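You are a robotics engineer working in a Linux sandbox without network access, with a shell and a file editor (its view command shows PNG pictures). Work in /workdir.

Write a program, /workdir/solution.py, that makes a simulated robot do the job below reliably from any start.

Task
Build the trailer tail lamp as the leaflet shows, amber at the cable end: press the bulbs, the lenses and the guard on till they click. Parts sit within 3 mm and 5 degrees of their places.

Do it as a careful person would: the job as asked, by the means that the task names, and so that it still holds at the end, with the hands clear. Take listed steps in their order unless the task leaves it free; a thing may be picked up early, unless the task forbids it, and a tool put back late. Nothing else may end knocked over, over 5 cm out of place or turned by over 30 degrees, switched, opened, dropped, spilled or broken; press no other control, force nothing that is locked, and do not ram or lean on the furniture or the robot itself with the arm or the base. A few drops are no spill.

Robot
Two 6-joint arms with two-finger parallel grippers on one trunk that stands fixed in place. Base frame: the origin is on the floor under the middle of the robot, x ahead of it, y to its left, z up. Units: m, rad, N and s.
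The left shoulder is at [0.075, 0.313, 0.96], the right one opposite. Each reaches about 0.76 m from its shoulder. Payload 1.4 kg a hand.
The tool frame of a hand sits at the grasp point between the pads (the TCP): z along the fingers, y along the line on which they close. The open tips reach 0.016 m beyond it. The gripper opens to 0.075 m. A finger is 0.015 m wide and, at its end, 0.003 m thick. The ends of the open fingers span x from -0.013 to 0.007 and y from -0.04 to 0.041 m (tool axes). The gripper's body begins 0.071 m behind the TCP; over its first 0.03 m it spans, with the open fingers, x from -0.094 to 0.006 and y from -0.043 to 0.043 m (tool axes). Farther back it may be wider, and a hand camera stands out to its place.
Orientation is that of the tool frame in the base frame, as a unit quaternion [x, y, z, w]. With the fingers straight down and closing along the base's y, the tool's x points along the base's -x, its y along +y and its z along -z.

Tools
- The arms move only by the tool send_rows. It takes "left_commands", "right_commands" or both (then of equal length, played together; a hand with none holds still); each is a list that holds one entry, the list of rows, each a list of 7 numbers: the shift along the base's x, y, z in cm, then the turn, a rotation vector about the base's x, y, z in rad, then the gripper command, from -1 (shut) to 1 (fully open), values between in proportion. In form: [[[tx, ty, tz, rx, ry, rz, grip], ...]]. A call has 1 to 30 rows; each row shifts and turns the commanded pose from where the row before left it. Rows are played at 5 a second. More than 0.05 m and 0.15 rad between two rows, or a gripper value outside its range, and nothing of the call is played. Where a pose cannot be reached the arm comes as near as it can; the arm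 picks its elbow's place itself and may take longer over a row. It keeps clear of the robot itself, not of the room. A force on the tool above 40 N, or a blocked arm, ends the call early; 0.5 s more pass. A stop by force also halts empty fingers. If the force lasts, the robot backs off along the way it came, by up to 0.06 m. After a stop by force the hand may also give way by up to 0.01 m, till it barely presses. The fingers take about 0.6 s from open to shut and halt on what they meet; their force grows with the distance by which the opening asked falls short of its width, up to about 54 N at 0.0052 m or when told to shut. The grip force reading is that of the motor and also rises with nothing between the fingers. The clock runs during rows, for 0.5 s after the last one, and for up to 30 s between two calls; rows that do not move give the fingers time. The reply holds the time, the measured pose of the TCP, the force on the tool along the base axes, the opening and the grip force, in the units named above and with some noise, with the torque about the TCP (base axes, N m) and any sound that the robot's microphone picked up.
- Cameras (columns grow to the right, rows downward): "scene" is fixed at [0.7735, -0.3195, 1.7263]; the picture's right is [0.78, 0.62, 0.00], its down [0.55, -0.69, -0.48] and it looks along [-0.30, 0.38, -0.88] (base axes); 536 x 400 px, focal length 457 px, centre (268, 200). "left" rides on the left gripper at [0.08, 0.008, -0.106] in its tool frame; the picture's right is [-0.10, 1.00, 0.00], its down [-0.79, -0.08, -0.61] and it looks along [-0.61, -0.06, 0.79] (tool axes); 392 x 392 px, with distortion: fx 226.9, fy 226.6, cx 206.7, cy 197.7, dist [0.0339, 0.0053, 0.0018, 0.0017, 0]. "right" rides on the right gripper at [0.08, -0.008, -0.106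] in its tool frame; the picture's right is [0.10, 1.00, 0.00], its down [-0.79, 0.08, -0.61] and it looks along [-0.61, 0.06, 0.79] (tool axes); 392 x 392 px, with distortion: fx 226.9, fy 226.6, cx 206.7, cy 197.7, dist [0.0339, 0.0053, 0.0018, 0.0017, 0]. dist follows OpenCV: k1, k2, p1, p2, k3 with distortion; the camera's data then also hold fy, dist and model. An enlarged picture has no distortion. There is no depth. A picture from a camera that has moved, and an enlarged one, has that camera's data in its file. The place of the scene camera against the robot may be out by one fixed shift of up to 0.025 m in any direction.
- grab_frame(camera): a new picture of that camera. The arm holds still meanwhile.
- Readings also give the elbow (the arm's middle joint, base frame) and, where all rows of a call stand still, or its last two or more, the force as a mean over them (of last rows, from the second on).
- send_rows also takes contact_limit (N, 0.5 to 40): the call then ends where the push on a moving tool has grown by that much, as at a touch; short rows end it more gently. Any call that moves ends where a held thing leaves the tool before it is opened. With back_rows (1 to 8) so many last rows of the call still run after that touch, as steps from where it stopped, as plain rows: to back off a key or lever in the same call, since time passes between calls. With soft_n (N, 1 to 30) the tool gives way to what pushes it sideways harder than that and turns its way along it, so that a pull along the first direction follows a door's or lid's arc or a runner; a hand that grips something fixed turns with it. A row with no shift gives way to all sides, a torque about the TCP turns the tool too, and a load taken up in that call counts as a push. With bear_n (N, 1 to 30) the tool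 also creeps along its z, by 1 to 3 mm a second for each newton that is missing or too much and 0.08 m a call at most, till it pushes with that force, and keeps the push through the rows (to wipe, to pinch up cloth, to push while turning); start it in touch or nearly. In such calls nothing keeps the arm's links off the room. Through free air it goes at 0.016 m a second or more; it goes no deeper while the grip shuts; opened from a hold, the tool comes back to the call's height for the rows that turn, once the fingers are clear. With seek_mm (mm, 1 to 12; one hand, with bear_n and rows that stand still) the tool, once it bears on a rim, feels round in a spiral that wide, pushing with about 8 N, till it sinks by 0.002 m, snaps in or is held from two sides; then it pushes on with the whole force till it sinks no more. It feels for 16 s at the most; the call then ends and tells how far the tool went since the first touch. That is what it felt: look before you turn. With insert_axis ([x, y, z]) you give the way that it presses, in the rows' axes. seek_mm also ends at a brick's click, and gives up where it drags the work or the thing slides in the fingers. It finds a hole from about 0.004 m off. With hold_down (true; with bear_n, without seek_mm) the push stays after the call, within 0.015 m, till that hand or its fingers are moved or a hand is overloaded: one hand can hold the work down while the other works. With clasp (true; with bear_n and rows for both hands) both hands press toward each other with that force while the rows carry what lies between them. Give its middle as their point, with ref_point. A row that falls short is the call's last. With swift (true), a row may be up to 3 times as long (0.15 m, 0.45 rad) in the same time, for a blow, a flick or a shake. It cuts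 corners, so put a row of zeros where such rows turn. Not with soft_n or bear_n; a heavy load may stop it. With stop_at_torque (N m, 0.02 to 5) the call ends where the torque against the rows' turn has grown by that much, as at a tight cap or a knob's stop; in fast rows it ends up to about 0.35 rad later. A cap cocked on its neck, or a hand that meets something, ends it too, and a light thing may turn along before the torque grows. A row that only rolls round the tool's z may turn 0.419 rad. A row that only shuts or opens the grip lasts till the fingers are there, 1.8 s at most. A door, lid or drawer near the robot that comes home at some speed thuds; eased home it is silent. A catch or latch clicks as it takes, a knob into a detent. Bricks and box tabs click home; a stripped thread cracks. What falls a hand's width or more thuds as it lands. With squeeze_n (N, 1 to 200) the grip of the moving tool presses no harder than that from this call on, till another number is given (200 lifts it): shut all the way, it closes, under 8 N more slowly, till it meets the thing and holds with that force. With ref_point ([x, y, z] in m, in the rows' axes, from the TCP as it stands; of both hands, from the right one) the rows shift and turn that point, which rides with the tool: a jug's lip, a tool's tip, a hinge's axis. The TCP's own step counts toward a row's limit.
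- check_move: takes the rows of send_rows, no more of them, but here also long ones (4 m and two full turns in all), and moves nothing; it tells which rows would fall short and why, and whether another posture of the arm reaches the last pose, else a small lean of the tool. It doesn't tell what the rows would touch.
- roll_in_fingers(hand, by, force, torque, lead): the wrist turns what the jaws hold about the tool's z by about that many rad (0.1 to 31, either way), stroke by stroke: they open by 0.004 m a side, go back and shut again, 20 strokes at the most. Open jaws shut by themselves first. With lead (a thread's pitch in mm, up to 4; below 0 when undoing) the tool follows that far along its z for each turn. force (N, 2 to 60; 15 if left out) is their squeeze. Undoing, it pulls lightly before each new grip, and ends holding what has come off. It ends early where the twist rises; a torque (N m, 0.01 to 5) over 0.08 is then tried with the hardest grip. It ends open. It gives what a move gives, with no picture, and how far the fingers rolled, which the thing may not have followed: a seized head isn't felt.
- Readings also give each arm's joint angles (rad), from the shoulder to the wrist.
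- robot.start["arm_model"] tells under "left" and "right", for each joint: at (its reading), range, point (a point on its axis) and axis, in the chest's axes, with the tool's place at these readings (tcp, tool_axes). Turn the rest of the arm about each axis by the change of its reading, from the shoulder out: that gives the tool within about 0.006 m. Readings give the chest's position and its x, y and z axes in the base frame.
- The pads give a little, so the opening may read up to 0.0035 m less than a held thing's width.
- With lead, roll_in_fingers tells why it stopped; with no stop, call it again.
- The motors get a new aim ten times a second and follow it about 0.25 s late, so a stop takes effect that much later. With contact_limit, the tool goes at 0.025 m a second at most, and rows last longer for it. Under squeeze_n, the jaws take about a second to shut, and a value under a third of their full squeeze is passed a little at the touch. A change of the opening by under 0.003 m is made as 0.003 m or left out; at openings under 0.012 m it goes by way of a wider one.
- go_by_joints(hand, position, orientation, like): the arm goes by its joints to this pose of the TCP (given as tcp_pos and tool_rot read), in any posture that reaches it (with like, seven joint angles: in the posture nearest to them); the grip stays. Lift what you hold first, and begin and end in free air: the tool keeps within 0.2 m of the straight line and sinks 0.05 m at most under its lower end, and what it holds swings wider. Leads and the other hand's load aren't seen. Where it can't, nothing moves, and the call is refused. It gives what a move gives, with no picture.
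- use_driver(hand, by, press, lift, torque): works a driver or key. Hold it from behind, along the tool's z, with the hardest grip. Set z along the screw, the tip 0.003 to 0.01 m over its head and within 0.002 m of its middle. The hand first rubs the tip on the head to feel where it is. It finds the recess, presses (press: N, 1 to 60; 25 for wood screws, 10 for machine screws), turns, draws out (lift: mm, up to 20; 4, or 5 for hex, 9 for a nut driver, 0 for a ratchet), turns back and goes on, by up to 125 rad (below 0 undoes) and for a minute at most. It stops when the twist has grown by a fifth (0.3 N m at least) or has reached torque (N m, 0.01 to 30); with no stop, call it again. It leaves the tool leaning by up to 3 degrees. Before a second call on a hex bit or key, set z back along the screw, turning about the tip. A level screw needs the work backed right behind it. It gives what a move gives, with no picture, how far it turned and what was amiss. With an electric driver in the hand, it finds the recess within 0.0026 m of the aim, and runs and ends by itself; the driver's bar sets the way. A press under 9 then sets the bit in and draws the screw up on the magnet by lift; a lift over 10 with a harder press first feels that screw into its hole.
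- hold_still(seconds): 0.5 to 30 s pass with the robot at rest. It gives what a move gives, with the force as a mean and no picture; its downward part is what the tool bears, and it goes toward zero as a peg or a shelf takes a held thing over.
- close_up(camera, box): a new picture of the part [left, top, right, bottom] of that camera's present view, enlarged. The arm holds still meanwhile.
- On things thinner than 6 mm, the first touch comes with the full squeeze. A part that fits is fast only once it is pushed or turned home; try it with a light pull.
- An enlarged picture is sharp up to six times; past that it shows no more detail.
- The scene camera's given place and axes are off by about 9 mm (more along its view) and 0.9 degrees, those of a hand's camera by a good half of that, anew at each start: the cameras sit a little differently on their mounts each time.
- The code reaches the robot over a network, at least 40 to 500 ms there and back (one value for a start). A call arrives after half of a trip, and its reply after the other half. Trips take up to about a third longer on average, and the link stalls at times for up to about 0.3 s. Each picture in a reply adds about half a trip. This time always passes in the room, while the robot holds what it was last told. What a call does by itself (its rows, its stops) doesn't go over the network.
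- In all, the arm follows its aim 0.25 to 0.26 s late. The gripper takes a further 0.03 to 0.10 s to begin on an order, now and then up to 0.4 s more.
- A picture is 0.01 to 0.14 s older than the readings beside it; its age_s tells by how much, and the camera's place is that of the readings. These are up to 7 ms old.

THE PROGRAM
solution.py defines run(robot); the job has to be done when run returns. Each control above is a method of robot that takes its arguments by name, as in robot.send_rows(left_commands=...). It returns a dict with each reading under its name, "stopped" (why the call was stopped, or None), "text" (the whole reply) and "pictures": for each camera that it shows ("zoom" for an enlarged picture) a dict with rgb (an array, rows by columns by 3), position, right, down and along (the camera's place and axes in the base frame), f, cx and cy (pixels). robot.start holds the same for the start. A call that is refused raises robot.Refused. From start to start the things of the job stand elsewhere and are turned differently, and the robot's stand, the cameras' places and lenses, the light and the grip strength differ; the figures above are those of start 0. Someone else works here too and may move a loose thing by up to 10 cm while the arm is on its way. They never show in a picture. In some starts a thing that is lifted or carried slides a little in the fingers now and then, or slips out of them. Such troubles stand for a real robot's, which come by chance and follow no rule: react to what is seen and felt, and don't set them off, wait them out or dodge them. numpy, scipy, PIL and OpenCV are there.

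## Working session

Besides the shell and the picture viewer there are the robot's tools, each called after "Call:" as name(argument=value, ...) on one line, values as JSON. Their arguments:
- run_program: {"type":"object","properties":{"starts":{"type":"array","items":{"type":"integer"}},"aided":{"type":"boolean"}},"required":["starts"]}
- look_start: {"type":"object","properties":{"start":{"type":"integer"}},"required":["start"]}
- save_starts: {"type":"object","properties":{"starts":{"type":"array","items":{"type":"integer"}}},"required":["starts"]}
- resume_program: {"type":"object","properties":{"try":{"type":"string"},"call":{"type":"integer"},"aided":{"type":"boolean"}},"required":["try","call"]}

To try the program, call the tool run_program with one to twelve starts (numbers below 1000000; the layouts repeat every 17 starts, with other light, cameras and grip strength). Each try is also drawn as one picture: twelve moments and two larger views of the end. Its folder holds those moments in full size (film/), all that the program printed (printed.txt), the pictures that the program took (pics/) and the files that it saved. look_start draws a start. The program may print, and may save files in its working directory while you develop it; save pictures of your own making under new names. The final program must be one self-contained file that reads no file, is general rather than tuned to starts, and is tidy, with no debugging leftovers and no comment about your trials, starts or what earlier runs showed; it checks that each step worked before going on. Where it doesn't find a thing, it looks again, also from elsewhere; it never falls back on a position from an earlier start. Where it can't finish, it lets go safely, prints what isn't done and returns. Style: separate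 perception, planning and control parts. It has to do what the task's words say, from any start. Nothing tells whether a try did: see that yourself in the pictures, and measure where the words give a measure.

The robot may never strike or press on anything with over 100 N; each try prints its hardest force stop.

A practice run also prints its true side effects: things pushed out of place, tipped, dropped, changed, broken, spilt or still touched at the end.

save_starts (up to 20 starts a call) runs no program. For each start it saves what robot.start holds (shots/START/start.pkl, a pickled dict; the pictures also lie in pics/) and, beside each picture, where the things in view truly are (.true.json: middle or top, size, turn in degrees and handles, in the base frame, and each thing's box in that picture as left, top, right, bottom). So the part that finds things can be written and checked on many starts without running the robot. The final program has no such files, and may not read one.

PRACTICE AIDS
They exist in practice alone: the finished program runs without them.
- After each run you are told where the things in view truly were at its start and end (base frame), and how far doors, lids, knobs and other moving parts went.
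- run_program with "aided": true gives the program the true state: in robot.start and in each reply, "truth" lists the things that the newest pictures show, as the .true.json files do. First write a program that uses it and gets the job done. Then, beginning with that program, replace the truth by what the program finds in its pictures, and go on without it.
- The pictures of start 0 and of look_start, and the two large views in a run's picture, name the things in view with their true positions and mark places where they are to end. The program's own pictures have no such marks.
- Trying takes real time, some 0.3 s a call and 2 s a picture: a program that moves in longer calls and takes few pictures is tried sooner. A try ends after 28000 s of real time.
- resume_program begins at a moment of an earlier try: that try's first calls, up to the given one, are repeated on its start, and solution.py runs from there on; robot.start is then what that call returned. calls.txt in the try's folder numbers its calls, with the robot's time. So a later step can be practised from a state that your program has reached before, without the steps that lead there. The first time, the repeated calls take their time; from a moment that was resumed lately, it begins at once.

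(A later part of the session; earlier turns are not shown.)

View /workdir/v/a.png

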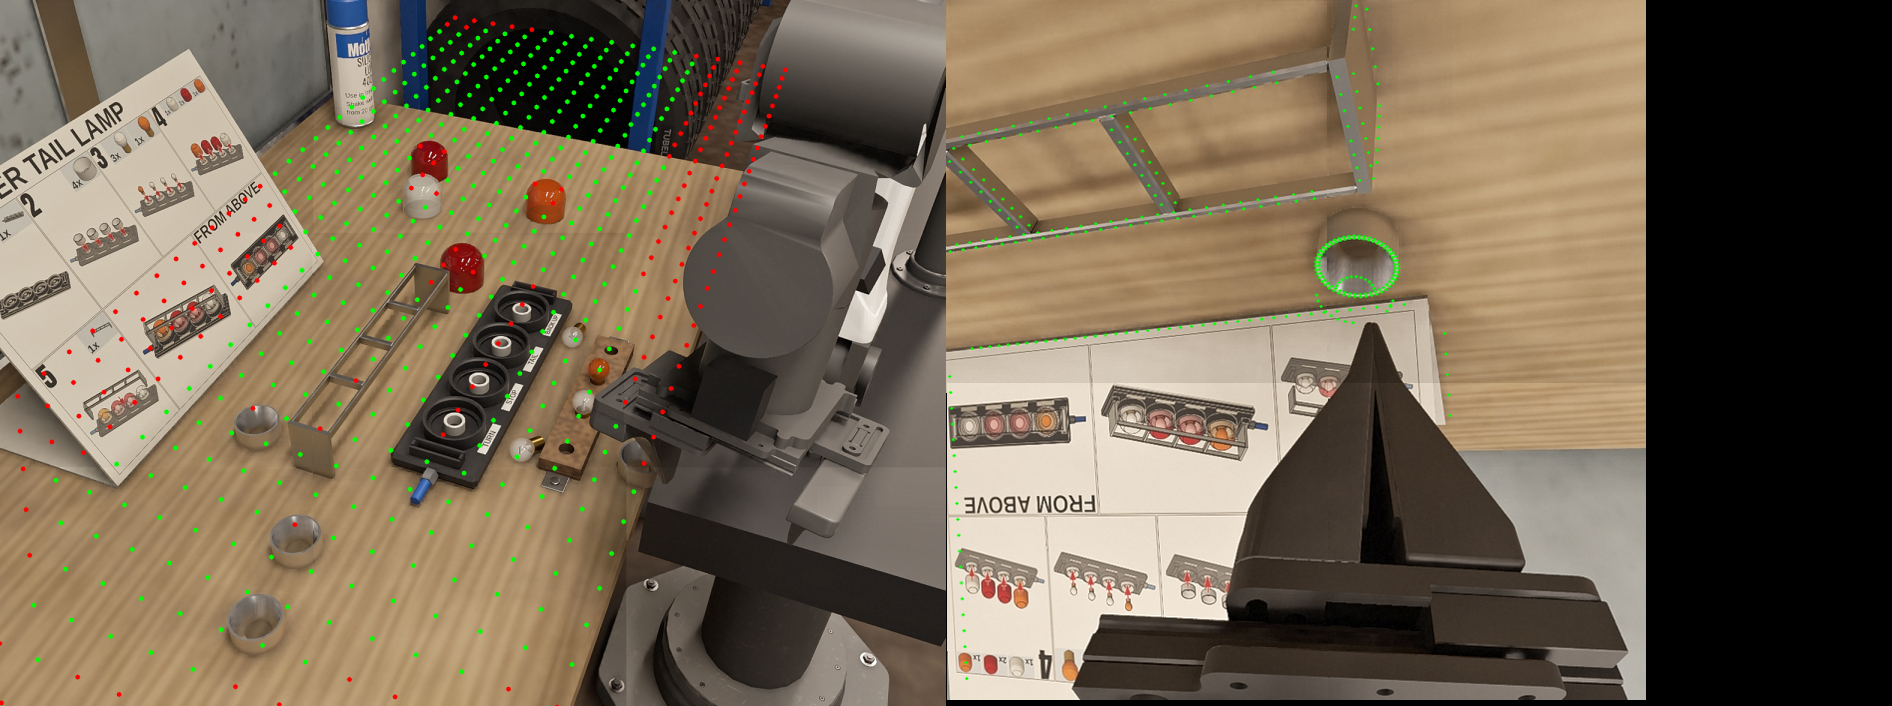

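```bash
cd /workdir && wc -l src/*.py && cat build.sh && cat src/p0_head.py src/p1_geometry.py src/p2_kinematics.py
```

```text
   17 src/p0_head.py
  139 src/p1_geometry.py
  123 src/p2_kinematics.py
  281 src/p3a_camera.py
  127 src/p3b_shapes.py
   85 src/p3c_parts.py
  146 src/p3d_bench.py
  167 src/p4a_room.py
  275 src/p4b_planner.py
  165 src/p5a_arm.py
  152 src/p5b_scout.py
  223 src/p5c_fitter.py
   37 src/p6_job.py
 1937 total
#!/bin/bash
# build.sh [final]
cd /workdir; cat src/p*.py > solution.py; [ "$1" = final ] || cat dev/trace.py >> solution.py; python3 -c "import solution" && wc -l solution.py
"""Builds the trailer tail lamp: reflectors, bulbs, lenses and the stone guard.

The file has five parts: geometry, kinematics, perception, planning and control, followed by the job.
Poses are 4 x 4 matrices. The world frame is the base frame, pinned to the bench by the lamp housing.
"""
import functools
import itertools
from collections import Counter
from dataclasses import dataclass

import cv2
import numpy as np
from scipy import ndimage
from scipy.optimize import least_squares
from scipy.spatial import ConvexHull
from scipy.spatial.transform import Rotation


# ======================================================================================================
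# Geometry. Most functions also take stacks of angles and poses.
# ======================================================================================================

UP = np.array([0.0, 0.0, 1.0])
BENCH_Z = 0.74


def rot_about(axis, angle):
    m = np.zeros((*np.shape(angle), 3, 3))
    i, j = (axis + 1) % 3, (axis + 2) % 3
    m[..., axis, axis] = 1
    m[..., i, i] = m[..., j, j] = np.cos(angle)
    m[..., j, i], m[..., i, j] = np.sin(angle), -np.sin(angle)
    return m


rot_x, rot_y, rot_z = (functools.partial(rot_about, axis) for axis in range(3))


def rot_exp(vector):
    return cv2.Rodrigues(np.array(vector, float))[0]


def rot_log(matrix):
    return Rotation.from_matrix(matrix).as_rotvec()


def pose(rot=np.eye(3), at=(0, 0, 0)):
    m = np.zeros((*np.broadcast_shapes(rot.shape[:-2], np.shape(at)[:-1]), 4, 4))
    m[..., :3, :3], m[..., :3, 3], m[..., 3, 3] = rot, at, 1
    return m


def turned(rot, vector):
    return (rot @ np.asarray(vector, float)[..., None])[..., 0]


def inverse(m):
    back = m[..., :3, :3].swapaxes(-1, -2)
    return pose(back, -turned(back, m[..., :3, 3]))


def apply(m, points):
    points = np.asarray(points, float)
    return points @ m[..., :3, :3].swapaxes(-1, -2) + (m[..., None, :3, 3] if points.ndim > 1 else m[..., :3, 3])


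def shifted(m, by):
    return pose(m[..., :3, :3], m[..., :3, 3] + by)


def twist(x):
    """The pose with shift x[:3] and rotation vector x[3:6]."""
    return pose(rot_exp(x[3:6]), x[:3])


def untwist(m):
    return np.concatenate([m[..., :3, 3], rot_log(m[..., :3, :3])], -1)


def blend(a, b, t):
    turn = rot_log(b[:3, :3] @ a[:3, :3].T)
    return pose(rot_exp(turn * t) @ a[:3, :3], a[:3, 3] + t * (b[:3, 3] - a[:3, 3]))


def gap(a, b):
    """The distance and the angle between two poses."""
    cosine = ((a[..., :3, :3] * b[..., :3, :3]).sum((-1, -2)) - 1) / 2
    return np.linalg.norm(a[..., :3, 3] - b[..., :3, 3], axis=-1), np.arccos(np.clip(cosine, -1, 1))


def unit(v):
    return v / (np.linalg.norm(v, axis=-1, keepdims=True) + 1e-12)


CORNERS = unit(np.array(list(itertools.product((-1.0, 0.0, 1.0), repeat=3))))


def angle_between(a, b):
    return np.arctan2(np.linalg.norm(np.cross(a, b)), np.dot(a, b))


def turn_between(a, b):
    """The shortest rotation that takes direction a to direction b."""
    return rot_exp(unit(np.cross(unit(a), unit(b))) * angle_between(a, b))


def heading(v):
    return np.arctan2(v[..., 1], v[..., 0])


def circle(count):
    return np.arange(count) * 2 * np.pi / count


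def on_bench(x, y, yaw=0.0):
    return pose(rot_z(yaw), (x, y, BENCH_Z))


def flat_distance(a, b):
    return np.hypot(a[0] - b[0], a[1] - b[1])


class Solid:
    """A convex body, given by points whose hull it is."""

    def __init__(self, points, planes=None):
        self.points = np.asarray(points, float)
        self.planes = np.unique(np.round(ConvexHull(points).equations, 7), axis=0) if planes is None else planes
        self.low, self.high = self.points.min(0), self.points.max(0)

    @classmethod
    def box(cls, xs, ys, zs):
        return cls(list(itertools.product(xs, ys, zs)))

    @classmethod
    def round(cls, profile, x=0.0):
        """A body of revolution about the vertical through (x, 0), from its (radius, height) pairs."""
        return cls([(x + r * np.cos(a), r * np.sin(a), z) for r, z in profile for a in circle(16)])

    def placed(self, m):
        normals = self.planes[:, :3] @ m[:3, :3].T
        return Solid(apply(m, self.points), np.c_[normals, self.planes[:, 3] - normals @ m[:3, 3]])

    def distance(self, points):
        """Each point's distance from the box around the body."""
        return np.linalg.norm(np.maximum(np.maximum(self.low - points, points - self.high), 0), axis=-1)

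    def hides(self, points, eye):
        """Which points the body hides from the eye."""
        length = np.linalg.norm(eye - points, axis=1)
        slope = (eye - points) @ self.planes[:, :3].T / length[:, None]
        slope[np.abs(slope) < 1e-9] = 1e-9
        t = -(points @ self.planes[:, :3].T + self.planes[:, 3]) / slope
        enter, leave = np.where(slope < 0, t, -9).max(1), np.where(slope > 0, t, 9).min(1)
        return (leave > np.maximum(enter, 0) + 0.0015) & (enter < length)


# ======================================================================================================
# Kinematics: the arm as it is read, and the arm as the pictures show it to be
# ======================================================================================================

SIDES = ("left", "right")
ARM_FOOT = {"left": np.array([0.06, 0.3, 0.96]), "right": np.array([0.06, -0.3, 0.96])}
SHOULDER, UPPER_ARM, FOREARM, WRIST, ELBOW_BEND = 0.02, 0.264, 0.25224, 0.074, 0.2402
TOOL = np.array([0.044, 0.0, 0.1663])
# Joints: azimuth, shoulder, elbow, wrist pitch, wrist yaw, roll.
JOINT_LOW = np.array([-2.0, -1.536, ELBOW_BEND + 0.1, -1.536, -1.536, -2.059])
JOINT_HIGH = np.array([2.0, 2.059, 3.054, 1.536, 1.536, 2.059])
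FULL_OPENING, NO_LOAD = 0.075, np.zeros((0, 3))
PARKED = {side: np.array([1.35 * np.sign(foot[1]), -0.1, 1.7, 1.3, 0, 0]) for side, foot in ARM_FOOT.items()}


def hand_rot(azimuth, tilt):
    """The fingers lean by tilt towards azimuth and close across it; the camera looks that way too."""
    return rot_z(azimuth) @ rot_y(np.pi - tilt)


def link_pitches(q):
    return np.cumsum(q[..., 1:4], -1) - (0, ELBOW_BEND, 0)


def skeleton(side, q):
    """A point on each joint's axis, the axes, and the pose of the TCP."""
    plane, pitch = rot_z(q[..., 0]), link_pitches(q)
    steps = np.zeros((*q.shape, 3))
    steps[..., 1, 0] = SHOULDER
    steps[..., 2:5, ::2] = np.stack([np.sin(pitch), np.cos(pitch)], -1) * [[UPPER_ARM], [FOREARM], [WRIST]]
    points = ARM_FOOT[side] + np.cumsum(steps, -2) @ plane.swapaxes(-1, -2)
    wrist = plane @ rot_y(pitch[..., 2])
    hand = wrist @ rot_x(q[..., 4]) @ rot_z(q[..., 5])
    axes = np.stack([plane[..., 2], *[plane[..., 1]] * 3, wrist[..., 0], hand[..., 2]], -2)
    return points, axes, pose(hand, points[..., 5, :] + hand @ TOOL)


def forward(side, q):
    return skeleton(side, q)[2]


def backward(side, m):
    """The joint angles for a pose of the TCP; not numbers if it is too far."""
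    w = apply(m, -TOOL) - ARM_FOOT[side]
    azimuth = heading(w)
    r = rot_z(-azimuth) @ m[..., :3, :3]
    pitch = np.arctan2(r[..., 0, 2], r[..., 2, 2]) % (2 * np.pi)
    x, z = np.hypot(w[..., 0], w[..., 1]) - SHOULDER - WRIST * np.sin(pitch), w[..., 2] - WRIST * np.cos(pitch)
    cosine = (x * x + z * z - UPPER_ARM ** 2 - FOREARM ** 2) / (2 * UPPER_ARM * FOREARM)
    bend = np.arccos(np.where(np.abs(cosine) <= 1, cosine, np.nan))
    shoulder = np.arctan2(x, z) - np.arctan2(FOREARM * np.sin(bend), UPPER_ARM + FOREARM * np.cos(bend))
    elbow = bend + ELBOW_BEND
    return np.stack([azimuth, shoulder, elbow, pitch - shoulder - elbow,
                     -np.arcsin(np.clip(r[..., 1, 2], -1, 1)), np.arctan2(r[..., 1, 0], r[..., 1, 1])], -1)


def joint_room(q):
    """How far the joints are from their nearest end."""
    return np.nan_to_num(np.minimum(q - JOINT_LOW, JOINT_HIGH - q).min(-1), nan=-1.0)


class ArmModel:
    """Maps joint readings to true poses; it learns from pictures of the housing."""

    # Expected sizes of: joint zeros (6), sag (3), the foot's pose (6), the camera's mount (6).
    SPREAD = np.r_[0.004, 0.015, 0.015, 0.05, 0.015, 0.06, [0.008] * 3,
                   [0.03] * 3, 0.012, 0.015, 0.03, [0.004] * 3, [0.006] * 3]
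    # The shares of the upper arm, the forearm and the hand in the weight about each joint.
    LEVERS = np.array([[0, 0.5, 0, 0, 0, 0], [0, 0.4, 0.75, 0, 0, 0], [0, 0.1, 0.25, 1, 0, 0]])

    def __init__(self, side, mount):
        self.side, self.given_mount = side, mount
        self.forget()

    def forget(self):
        self.sightings, self.ready = [], False
        self.adopt(np.zeros(len(self.SPREAD)))

    def adopt(self, x):
        self.x = x
        self.foot = pose(at=ARM_FOOT[self.side]) @ twist(x[9:15]) @ pose(at=-ARM_FOOT[self.side])
        self.mount = self.given_mount @ twist(x[15:21])

    def share_trunk(self, other):
        """Takes the trunk's place from the other arm's model."""
        moved = untwist(pose(at=-ARM_FOOT[self.side]) @ other.foot @ pose(at=ARM_FOOT[self.side]))
        self.adopt(np.r_[self.x[:9], moved, self.x[15:]])

    def offsets(self, q):
        return self.x[:6] + np.sin(link_pitches(q)) @ self.LEVERS * np.r_[0, self.x[6:9], 0, 0]

    def tcp(self, q):
        return self.foot @ forward(self.side, q + self.offsets(q))

    def camera(self, q):
        return self.tcp(q) @ self.mount

    def joints(self, m):
        """The readings at which the TCP truly has this pose."""
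        q = backward(self.side, inverse(self.foot) @ m)
        return q - self.offsets(q - self.x[:6])

    def learn(self, q, housing, seen, covariance):
        """Takes in that at readings q the housing had the pose seen in the camera's frame."""
        tcp = apply(inverse(self.camera(q) @ seen), self.tcp(q)[:3, 3])
        lever = np.eye(6)
        lever[:3, 3:] = np.cross(np.eye(3), tcp)
        unmodelled = lever @ np.diag([0.0005] * 3 + [0.002] * 3) ** 2 @ lever.T
        self.sightings.append((q, housing, seen, np.linalg.cholesky(np.linalg.inv(covariance + unmodelled)).T))
        self.adopt(least_squares(self.misfit, self.x, x_scale=self.SPREAD, max_nfev=8).x)

    def agreeing(self):
        """How many of the sightings the model explains."""
        return sum(gap(self.camera(q) @ seen, housing)[0] < 0.003 for q, housing, seen, _ in self.sightings)

    def misfit(self, x):
        self.adopt(x)
        q, housing, seen, weight = map(np.array, zip(*self.sightings))
        errors = turned(weight, untwist(inverse(self.camera(q) @ seen) @ housing))
        errors /= (1 + (errors ** 2).sum(1, keepdims=True) / 40) ** 0.25
        return np.r_[errors.ravel(), x / self.SPREAD]
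```

```bash
cd /workdir && cat src/p3a_camera.py src/p3b_shapes.py
```

```text
# ======================================================================================================
# Perception, 1: pictures, and fitting the outline of a shape to them
# ======================================================================================================

# From the logarithms of red, green and blue to redness, blueness and (with less weight) brightness.
HUE_AXES = np.float32([[0.5, -0.25, 0.06], [-0.5, -0.25, 0.06], [0, 0.5, 0.06]])
EDGE_BORDER = 70
BLOOM = 0.45    # pixels by which a bright area looks wider than it is


def given_pose(picture):
    u, _, v = np.linalg.svd(np.array([picture["right"], picture["down"], picture["along"]], float).T)
    return pose(u @ v, picture["position"])


def stitch(tiles):
    """One picture from enlarged parts of a camera's view."""
    f = min(tile["f"] for tile in tiles)
    spans = [(np.array([[0, 0], tile["rgb"].shape[1::-1]]) - (tile["cx"], tile["cy"])) * f / tile["f"] for tile in tiles]
    low, high = np.min(spans, (0, 1)), np.max(spans, (0, 1))
    rgb = np.zeros((*np.floor(high - low).astype(int)[::-1], 3), np.uint8)
    for tile, span in zip(tiles, spans):
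        k = f / tile["f"]
        corner = np.maximum(np.floor(span[0] - low).astype(int), 0)
        part = rgb[corner[1]:int(span[1, 1] - low[1]) + 1, corner[0]:int(span[1, 0] - low[0]) + 1]
        part[:] = cv2.warpAffine(np.ascontiguousarray(tile["rgb"], np.uint8),
                                 np.c_[k * np.eye(2), span[0] - low - corner + (k - 1) / 2], part.shape[1::-1],
                                 flags=cv2.INTER_CUBIC, borderMode=cv2.BORDER_REPLICATE)
    return dict(tiles[0], rgb=rgb, f=f, cx=-low[0], cy=-low[1])


class View:
    """An undistorted picture, with its camera's pose and the bodies of the hand that stand in it."""

    def __init__(self, picture, arm=None, q=None, blinds=()):
        self.given, self.arm, self.q, self.blinds = given_pose(picture), arm, q, blinds
        self.f = picture["f"]
        self.centre = np.array([picture["cx"], picture["cy"]]) - 0.5
        self.rgb = np.ascontiguousarray(picture["rgb"], np.uint8)
        self.size = np.array(self.rgb.shape[1::-1])
        if picture.get("dist") is not None:
            lens = np.array([[self.f, 0, self.centre[0]], [0, picture["fy"], self.centre[1]], [0, 0, 1]])
            ideal = np.array([[self.f, 0, self.centre[0]], [0, self.f, self.centre[1]], [0, 0, 1]])
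            maps = cv2.initUndistortRectifyMap(lens, np.array(picture["dist"], float), None, ideal,
                                               tuple(map(int, self.size)), cv2.CV_32FC1)
            self.rgb = cv2.remap(self.rgb, *maps, cv2.INTER_CUBIC, borderMode=cv2.BORDER_REPLICATE)
        light = np.log(self.rgb.astype(np.float32) + 20)
        self.maps = {"grey": np.sqrt(self.rgb.astype(np.float32) / 255).mean(2), "colour": light @ HUE_AXES}
        self.edge_maps = {}
        self.locate(self.given if arm is None else arm.camera(q))

    def locate(self, camera):
        self.pose, self.from_world, self.eye = camera, inverse(camera), camera[:3, 3]

    def project(self, points):
        c = apply(self.from_world, points)
        return self.f * c[..., :2] / np.maximum(c[..., 2:], 1e-3) + self.centre

    def rays(self, pixels):
        flat = (np.asarray(pixels, float) - self.centre) / self.f
        return unit(np.concatenate([flat, np.ones_like(flat[..., :1])], -1)) @ self.pose[:3, :3].T

    def at_height(self, pixels, z):
        rays = self.rays(pixels)
        return self.eye + rays * (z - self.eye[2]) / np.minimum(rays[..., 2:], -1e-3)

    def scale(self, point):
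        """Pixels per metre at a point."""
        return self.f / max(apply(self.from_world, point)[2], 0.02)

    def shows(self, points, solids=(), border=3):
        pixels, local = self.project(points), apply(self.from_world, points)
        seen = ((pixels > border) & (pixels < self.size - 1 - border)).all(1) & (local[:, 2] > 0.02)
        for solid in self.blinds:
            seen[seen] = ~solid.hides(local[seen], np.zeros(3))
        for solid in solids:
            seen[seen] = ~solid.hides(points[seen], self.eye)
        return seen

    def sample(self, name, pixels):
        pixels = pixels.astype(np.float32)
        return cv2.remap(self.maps[name], pixels[..., 0], pixels[..., 1], cv2.INTER_LINEAR,
                         borderMode=cv2.BORDER_REPLICATE)

    def edges(self, name, shrink, contrast):
        """A shrunk map's slopes, and its edges as the cosine and sine of twice their direction; all saturate."""
        if (name, shrink, contrast) not in self.edge_maps:
            image = cv2.resize(self.maps[name], None, fx=shrink, fy=shrink, interpolation=cv2.INTER_AREA)
            gy, gx = np.gradient(np.atleast_3d(cv2.GaussianBlur(image, (0, 0), 0.8)) / contrast, axis=(0, 1))
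            energy = (gx * gx + gy * gy).sum(2) + 0.25
            maps = (np.tanh(gx[..., 0] / 3), np.tanh(gy[..., 0] / 3),
                    (gx * gx - gy * gy).sum(2) / energy, 2 * (gx * gy).sum(2) / energy)
            self.edge_maps[name, shrink, contrast] = [np.pad(m, EDGE_BORDER) for m in maps]
        return self.edge_maps[name, shrink, contrast]


# An outline is an array with one row per point: its place, its tangent, and the way to its brighter side
# (zero if either side may be the brighter).

def ring(radius, z, count, outward=0, x=0.0):
    out = rot_z(circle(count))[..., 0]
    return np.c_[out * radius + (x, 0, z), np.cross(UP, out), out * outward]


def line(a, b, count, bright=(0, 0, 0)):
    a, b = np.array(a, float), np.array(b, float)
    t = 0.05 + 0.9 * (np.arange(count)[:, None] + 0.5) / count
    return np.c_[a + t * (b - a), np.tile(unit(b - a), (count, 1)), np.tile(bright, (count, 1))]


def oblong(xs, ys, z, counts, outward=0):
    return np.concatenate(
        [line((xs[0], y, z), (xs[1], y, z), counts[0], (0, s * outward, 0)) for y, s in zip(ys, (-1, 1))]
        + [line((x, ys[0], z), (x, ys[1], z), counts[1], (s * outward, 0, 0)) for x, s in zip(xs, (-1, 1))])


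def silhouette(profile, eye, step):
    """The outline, as seen from the eye, of a convex body of revolution given by (radius, height) pairs."""
    points = np.concatenate([ring(r, z, 48)[:, :3] for r, z in profile])
    along = unit(points.mean(0) - eye)
    right = unit(np.cross(along, np.eye(3)[np.abs(along).argmin()]))
    local = (points - eye) @ np.array([right, np.cross(along, right), along]).T
    flat = local[:, :2] / local[:, 2:] * local[:, 2].mean()
    corners = ConvexHull(flat).vertices
    corners = np.r_[corners, corners[0]]
    way = np.r_[0, np.cumsum(np.linalg.norm(np.diff(flat[corners], axis=0), axis=1))]
    marks = np.arange(step / 2, way[-1], step)
    here, ahead = (np.array([np.interp(s, way, column) for column in points[corners].T]).T for s in (marks, marks + 1e-4))
    return np.c_[here, unit(ahead - here), 0 * here]


def facing(outline, eye, least=0.0):
    """The points of a ring that have the eye on their outer side, or on their darker side if they have one."""
    out = np.where(outline[:, 6:].any(), -outline[:, 6:], np.cross(outline[:, 3:6], UP))
    return outline[(unit(eye - outline[:, :3]) * out).sum(1) > least]


def unhidden(outline, solids, eye):
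    for solid in solids:
        outline = outline[~solid.hides(outline[:, :3], eye)]
    return outline


def find_edges(view, name, pixels, normals, signs, reach):
    """For each pixel, the offset along its normal of the best edge within reach, and that edge's slope."""
    step = max(0.5, reach / 16)
    s = np.arange(-reach - 4 * step, reach + 4.01 * step, step)
    along = pixels[:, None] + s[None, :, None] * normals[:, None]
    across = max(1.5, 2 * step) * normals[:, None, ::-1] * (1, -1)
    profile = sum(view.sample(name, along + k * across) for k in (-1, 0, 1)) / 3
    slope = ndimage.gaussian_filter1d(profile, 1.4, axis=1, order=1) / step
    if slope.ndim == 3:
        slope = np.linalg.norm(slope, axis=2)
    else:
        slope = np.where(signs[:, None] == 0, np.abs(slope), slope * signs[:, None])
    inner = slope[:, 1:-1]
    merit = np.maximum(inner, 0) ** 0.7 * np.exp(-0.5 * (s[1:-1] / (0.6 * reach + 0.5)) ** 2)
    merit[(inner < slope[:, :-2]) | (inner <= slope[:, 2:])] = 0
    rows, best = np.arange(len(pixels)), merit.argmax(1) + 1
    a, b, c = slope[rows, best - 1], slope[rows, best], slope[rows, best + 1]
    offset = s[best] + step * np.clip(0.5 * (a - c) / np.minimum(a - 2 * b + c, -1e-9), -1, 1)
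    return offset, np.where(merit.max(1) > 0, b * 2 * step, 0)


def outline_in(view, shape, m, solids):
    """The visible points of a shape's outline at pose m: their places in it, pixels, normals and bright sides."""
    outline = shape.outline(apply(inverse(m), view.eye))
    points, tangents, brights = np.split(outline[view.shows(apply(m, outline[:, :3]), solids)], 3, axis=1)
    pixels = view.project(apply(m, points))
    normals = unit(view.project(apply(m, points + 1e-4 * tangents)) - pixels)[:, ::-1] * (-1, 1)
    bright = view.project(apply(m, points + 1e-4 * brights)) - pixels
    return points, pixels, normals, np.sign(np.round((bright * normals).sum(1), 9))


@dataclass
class Fit:
    pose: np.ndarray
    covariance: np.ndarray
    support: float      # the share of the visible outline that lies on edges of the picture
    quality: float = 0.0    # also weighs how well the edges' directions agree, and how much is in view


def fit_outline(view, shape, start, spread, reaches, solids, prior):
    """Moves a shape from start till its outline lies on the picture's edges.

    spread: how far the pose may be from prior, as three shifts and three turns in the world's axes.
    reaches: how far to look for edges in each round, in metres at the shape.
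    """
    root = np.kron(np.eye(2), prior[:3, :3]) / np.array(spread)[:, None]
    m, stiffness = start, root.T @ root
    for reach in reaches:
        points, pixels, normals, signs = outline_in(view, shape, m, solids)
        if len(points) < 12:
            return Fit(m, np.linalg.inv(stiffness), 0.0)
        width = max(1.5, reach * view.scale(apply(m, points.mean(0))))
        offsets, slopes = find_edges(view, shape.map, pixels, normals, signs, width)
        targets = pixels + (offsets + BLOOM * signs)[:, None] * normals
        strength, noise = np.clip(slopes / shape.contrast, 0, 1), max(0.35, 0.2 * width)
        for _ in range(4):
            error, jacobian = edge_errors(view, m, points, targets, normals)
            weight = strength ** 2 / (noise ** 2 + error ** 2) / 4
            information = stiffness + jacobian.T @ (jacobian * weight[:, None])
            pull = stiffness @ untwist(inverse(prior) @ m) + jacobian.T @ (weight * error)
            m = m @ twist(-np.linalg.solve(information, pull))
    return Fit(m, np.linalg.inv(information), np.mean((np.abs(error) < max(0.8, 0.35 * width)) & (strength > 0.4)))


def edge_errors(view, m, points, targets, normals):
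    """The distances in pixels of a shape's points from their edges, and how they change with its pose."""
    local = view.from_world @ m
    c = apply(local, points)
    flat = c[:, :2] / c[:, 2:]
    error = ((view.f * flat + view.centre - targets) * normals).sum(1)
    gradient = (view.f / c[:, 2:] * np.c_[normals, -(flat * normals).sum(1)]) @ local[:3, :3]
    return error, np.c_[gradient, np.cross(points, gradient)]


def slide_outline(view, shape, m, reach, solids=()):
    """Slides a shape's outline across the picture by up to reach (m); gives the best pose and its merit."""
    points, pixels, normals, signs = outline_in(view, shape, m, solids)
    if len(points) < 12:
        return m, 0.0
    centre = apply(m, points.mean(0))
    shrink = min(1.0, 0.7 ** round(np.log(800 / view.scale(centre)) / np.log(0.7)))
    span = min(int(reach * view.scale(centre) * shrink) + 1, EDGE_BORDER - 1)
    slope_x, slope_y, cosine, sine = view.edges(shape.map, shrink, shape.contrast)
    merit = 0
    for (u, v), (nx, ny), sign in zip(np.round((pixels + 0.5) * shrink - 0.5).astype(int) + EDGE_BORDER, normals, signs):
        window = np.s_[v - span:v + span + 1, u - span:u + span + 1]
        if sign:
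            merit = merit + sign * (nx * slope_x[window] + ny * slope_y[window])
        else:
            merit = merit + (nx * nx - ny * ny) * cosine[window] + 2 * nx * ny * sine[window]
    shift = (np.array(np.unravel_index(merit.argmax(), merit.shape))[::-1] - span) / shrink
    turn = turn_between(centre - view.eye, view.rays(view.project(centre) + shift))
    return pose(at=view.eye) @ pose(turn) @ pose(at=-view.eye) @ m, merit.max() / len(points)


def best_fit(view, shape, starts, reach, spread, solids=(), finest=0.001):
    """Slides a shape from each of several poses, and fits it from the two that do best."""
    slid = sorted(((*slide_outline(view, shape, m, reach, solids), m) for m in starts), key=lambda each: -each[1])
    fits = []
    for m, _, start in slid[:2]:
        fit = fit_outline(view, shape, m, spread, (0.003, 0.002, 0.0015, 0.001, finest), solids, start)
        merit = slide_outline(view, shape, fit.pose, 0, solids)[1]
        outline = shape.outline(apply(inverse(fit.pose), view.eye))
        in_view = view.shows(apply(fit.pose, outline[:, :3]), solids).mean()
        fit.quality = (fit.support + merit) / 2 * min(1.0, in_view / 0.6)
        fits.append(fit)
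    return max(fits, key=lambda fit: fit.quality)


def match_plan(view, plan, centre, radius, yaws, count, solids=()):
    """The poses at which the picture, laid flat at the plan's height, looks most like the plan."""
    half = int(radius / plan.step) + plan.image.shape[1] // 2
    lens = np.array([[view.f, 0, view.centre[0]], [0, view.f, view.centre[1]], [0, 0, 1]])
    grid = np.array([[plan.step, 0, -half * plan.step], [0, plan.step, -half * plan.step], [0, 0, plan.height], [0, 0, 1]])
    blur = 0.7 * plan.step * view.f / (1.4 * (view.eye[2] - BENCH_Z))
    blurred = cv2.GaussianBlur(view.maps["colour"], (0, 0), max(0.5, blur))
    grain = np.random.default_rng(0).normal(0, 0.02, (2 * half, 2 * half, 3)).astype(np.float32)
    peaks = []
    for yaw in yaws:
        frame = on_bench(*centre[:2], yaw)
        flat = cv2.warpPerspective(blurred, lens @ (view.from_world @ frame)[:3] @ grid, (2 * half, 2 * half),
                                   flags=cv2.WARP_INVERSE_MAP | cv2.INTER_LINEAR, borderMode=cv2.BORDER_REPLICATE)
        merit = cv2.matchTemplate(flat + grain, plan.image, cv2.TM_CCOEFF_NORMED)
        rows, columns = np.nonzero((merit > 0.15) & (merit == cv2.dilate(merit, np.ones((7, 7), np.uint8))))
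        middles = (np.c_[columns, rows] + np.array(plan.image.shape[1::-1]) // 2 - half) * plan.step
        poses = frame @ pose(at=np.c_[middles, 0 * rows])
        seen = view.shows(poses[:, :3, 3] + UP * plan.height) & (np.hypot(*middles.T) < radius)
        peaks += zip(merit[rows, columns][seen], poses[seen])
    poses = np.reshape([m for _, m in sorted(peaks, key=lambda peak: -peak[0])[:40 * count]], (-1, 4, 4))
    best = []
    for m in poses[view.shows(poses[:, :3, 3] + UP * plan.height, solids)]:
        if not any(np.less(gap(m, other), (0.015, 0.2)).all() for other in best):
            best.append(m)
            if len(best) == count:
                break
    return best


# ======================================================================================================
# Perception, 2: the shapes of the parts and of the hand
# ======================================================================================================

# Colours, as their differences in redness, blueness and brightness from the bench.
METAL, PAPER, BLACK, ORANGE = (-0.1, 0.17, 0.0), (-0.08, 0.13, 0.05), (-0.1, 0.17, -0.25), (0.4, -0.3, -0.15)


class Plan:
    """A coarse picture of a shape from above, painted from boxes: (x range, y range, colour)."""

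    def __init__(self, half_size, height, step, boxes):
        self.height, self.step = height, step
        xs, ys = (np.arange(-round(half / step), round(half / step) + 1) * step for half in half_size)
        self.image = np.zeros((len(ys), len(xs), 3), np.float32)
        for box_x, box_y, colour in boxes:
            cover_x, cover_y = (np.clip(np.minimum(v - low, high - v) / step + 0.5, 0, 1)
                                for v, (low, high) in ((xs, box_x), (ys, box_y)))
            self.image += np.outer(cover_y, cover_x)[..., None] * (colour - self.image)
        self.image = cv2.GaussianBlur(self.image, (0, 0), 1.0)

    @classmethod
    def spot(cls, radius, height, colour):
        side = (-0.85 * radius, 0.85 * radius)
        return cls((1.9 * radius, 1.9 * radius), height, radius / 5, [(side, side, colour)])


class Shape:
    """What a kind of thing looks like; outline(eye) gives its edges as seen from a place in its own frame."""
    map = "colour"          # the picture's map in which they are sought
    contrast = 0.02         # the step in that map which counts as a clear edge
    yaws = (0.0,)           # the turns at which its plans are tried
    guesses = 16            # how many of their best matches are followed up
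    height_doubt = 0.003    # how far a fit may move it up or down
    rests = (pose(),)       # the poses in which it is laid out on the bench
    falls = ()              # the poses in which it may lie after a fall
    feet = ((0, 0, 0),)     # the points that go first into its seat
    least_quality = 0.6     # of a fit that counts as a find


class Housing(Shape):
    """Its origin is on the bench under the plate's middle; x runs away from the cable."""
    name, middle, size = "housing", (0, 0, 0.02), 0.2
    WELLS = (-0.102, -0.034, 0.034, 0.102)
    FLOOR, SOCKET_TOP, RIM = 0.020, 0.032, 0.034
    CABLE = [(x, 0, 0.011) for x in (-0.194, -0.19, -0.186)]
    map, contrast, least_quality = "grey", 0.03, 0.7
    yaws, rests = circle(72), (pose(), pose(rot_z(np.pi)))
    solids = ([Solid.box((-0.16, 0.16), (-0.047, 0.047), (0, 0.0195)),
               Solid.box((-0.2, -0.16), (-0.008, 0.008), (0, 0.018))]
              + [Solid.round([(0.0322, 0), (0.0322, 0.0335)], x) for x in WELLS]
              + [Solid.box((s * 0.1384, s * 0.1536), (-0.027, 0.027), (0, 0.0315)) for s in (-1, 1)])
    plans = [Plan((0.19, 0.065), 0.024, 0.004,
                  [((-0.16, 0.16), (-0.047, 0.047), BLACK)]
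                  + [((x - 0.022, x + 0.022), (-0.043, -0.034), PAPER) for x in WELLS]
                  + [((x - 0.009, x + 0.009), (-0.009, 0.009), METAL) for x in WELLS])]

    def outline(self, eye):
        labels = [oblong((x - 0.022, x + 0.022), (-0.043, -0.034), 0.0201, (10, 4), -1) for x in self.WELLS]
        plate = oblong((-0.16, 0.16), (-0.047, 0.047), 0.016, (40, 10), 1)
        towards = unit(eye - plate[:, :3])
        side_on = (towards * plate[:, 6:9]).sum(1)
        plate[side_on > 0, 2] = 0.003
        plate = plate[(side_on > -0.9 * towards[:, 2]) & (side_on < 0)]
        top = oblong((-0.156, 0.156), (-0.043, 0.043), self.FLOOR, (30, 8), 1)
        towards = unit(eye - top[:, :3])
        top = top[(towards * top[:, 6:9]).sum(1) < -1.1 * towards[:, 2]]
        low = unhidden(np.concatenate(labels + [plate, top]), self.solids[2:], eye)
        sockets = [np.r_[ring(0.011, self.SOCKET_TOP, 24, -1, x), ring(0.0078, 0.0313, 16, 1, x)] for x in self.WELLS]
        rims = [np.r_[facing(ring(0.0322, self.RIM, 28, -1, x), eye, -0.1), facing(ring(0.0287, self.RIM, 28, 1, x), eye, -0.1)]
                for x in self.WELLS]
        return np.concatenate([low] + rims + sockets)


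class Block(Shape):
    """The cork block for the bulbs. Its origin is on the bench under its middle; x runs along it."""
    name, middle, size = "block", (0, 0, 0.018), 0.13
    HOLES = (-0.084, -0.028, 0.028, 0.084)
    HOLE_FLOOR, TOP = 0.005, 0.018
    yaws, guesses = circle(90)[:45], 12
    solids = [Solid.box((-0.106, 0.106), (-0.022, 0.022), (0, TOP)),
              Solid.box((-0.126, 0.126), (-0.011, 0.011), (0, 0.003)),
              Solid.box((-0.121, 0.121), (-0.005, 0.005), (0, 0.006))]
    plans = [Plan((0.135, 0.032), TOP, 0.003,
                  [((-0.126, 0.126), (-0.011, 0.011), METAL), ((-0.106, 0.106), (-0.022, 0.022), (0.04, 0, -0.06))]
                  + [((x - 0.007, x + 0.007), (-0.007, 0.007), (0, 0.08, -0.3)) for x in HOLES])]

    def outline(self, eye):
        tabs = unhidden(oblong((-0.126, 0.126), (-0.011, 0.011), 0.002, (56, 5)), self.solids[:1], eye)
        return np.concatenate([oblong((-0.106, 0.106), (-0.022, 0.022), self.TOP, (24, 6)), tabs[np.abs(tabs[:, 0]) > 0.106]]
                              + [ring(0.0076, self.TOP, 16, 0, x) for x in self.HOLES])


class Leaflet(Shape):
    """Its origin is the middle of its face's lower edge; y runs to its back."""
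    name, middle, size = "leaflet", (0, 0, 0), 0.3
    FACE = [(-0.21, 0, 0.002), (0.21, 0, 0.002), (0.21, 0.153, 0.265), (-0.21, 0.153, 0.265)]
    contrast, yaws, guesses, least_quality = 0.03, circle(90), 3, 0.7
    solids = [Solid(FACE + [(-0.21, 0.193, 0), (0.21, 0.193, 0)])]
    plans = [Plan((0.24, 0.035), 0.0, 0.005, [((-0.21, 0.21), (0, 0.035), PAPER)])]

    def outline(self, eye):
        return np.concatenate([line(self.FACE[k - 1], self.FACE[k], n) for k, n in enumerate((20, 40, 20))])


# Sections of a finger in the tool frame: z, the x of its back edge, and its thickness.
FINGER = np.array([(0.016, -0.013, 0.003), (0, -0.0215, 0.006), (-0.02, -0.037, 0.01), (-0.041, -0.054, 0.02),
                   (-0.054, -0.096, 0.029), (-0.07, -0.096, 0.029)])
FINGER_FRONT = 0.007
PALM = Solid.box((-0.098, 0.007), (-0.047, 0.047), (-0.105, -0.064))
TRUNK = [Solid.box((-0.08, 0.16), (-0.44, 0.44), (0.8, 0.85)), Solid.box((-0.08, 0.01), (-0.035, 0.035), (0.85, 1.6)),
         *(Solid.box((x - 0.04, x + 0.04), (y - 0.04, y + 0.04), (0.85, 1.0)) for x, y, _ in ARM_FOOT.values())]


def hand_solids(width, margin=0.0015):
    """The gripper's body and its fingers, in the tool frame."""
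    return [PALM] + [Solid([(x, side * (width / 2 + y), z + margin) for z, back, thick in FINGER[pair]
                            for x in (back, FINGER_FRONT + margin) for y in (-margin, thick + margin)])
                     for side in (-1, 1) for pair in ([0, 2], [2, 3], [3, 4, 5])]


def arm_solids(model, q):
    """An arm's links and its hand, roughly."""
    joints, _, tcp = skeleton(model.side, q)
    ends = apply(model.foot, np.r_[joints[1:5], apply(tcp, [(-0.03, 0, -0.06)])])
    return [Solid(np.r_[a + 0.05 * CORNERS, b + 0.05 * CORNERS]) for a, b in zip(ends, ends[1:])]
```

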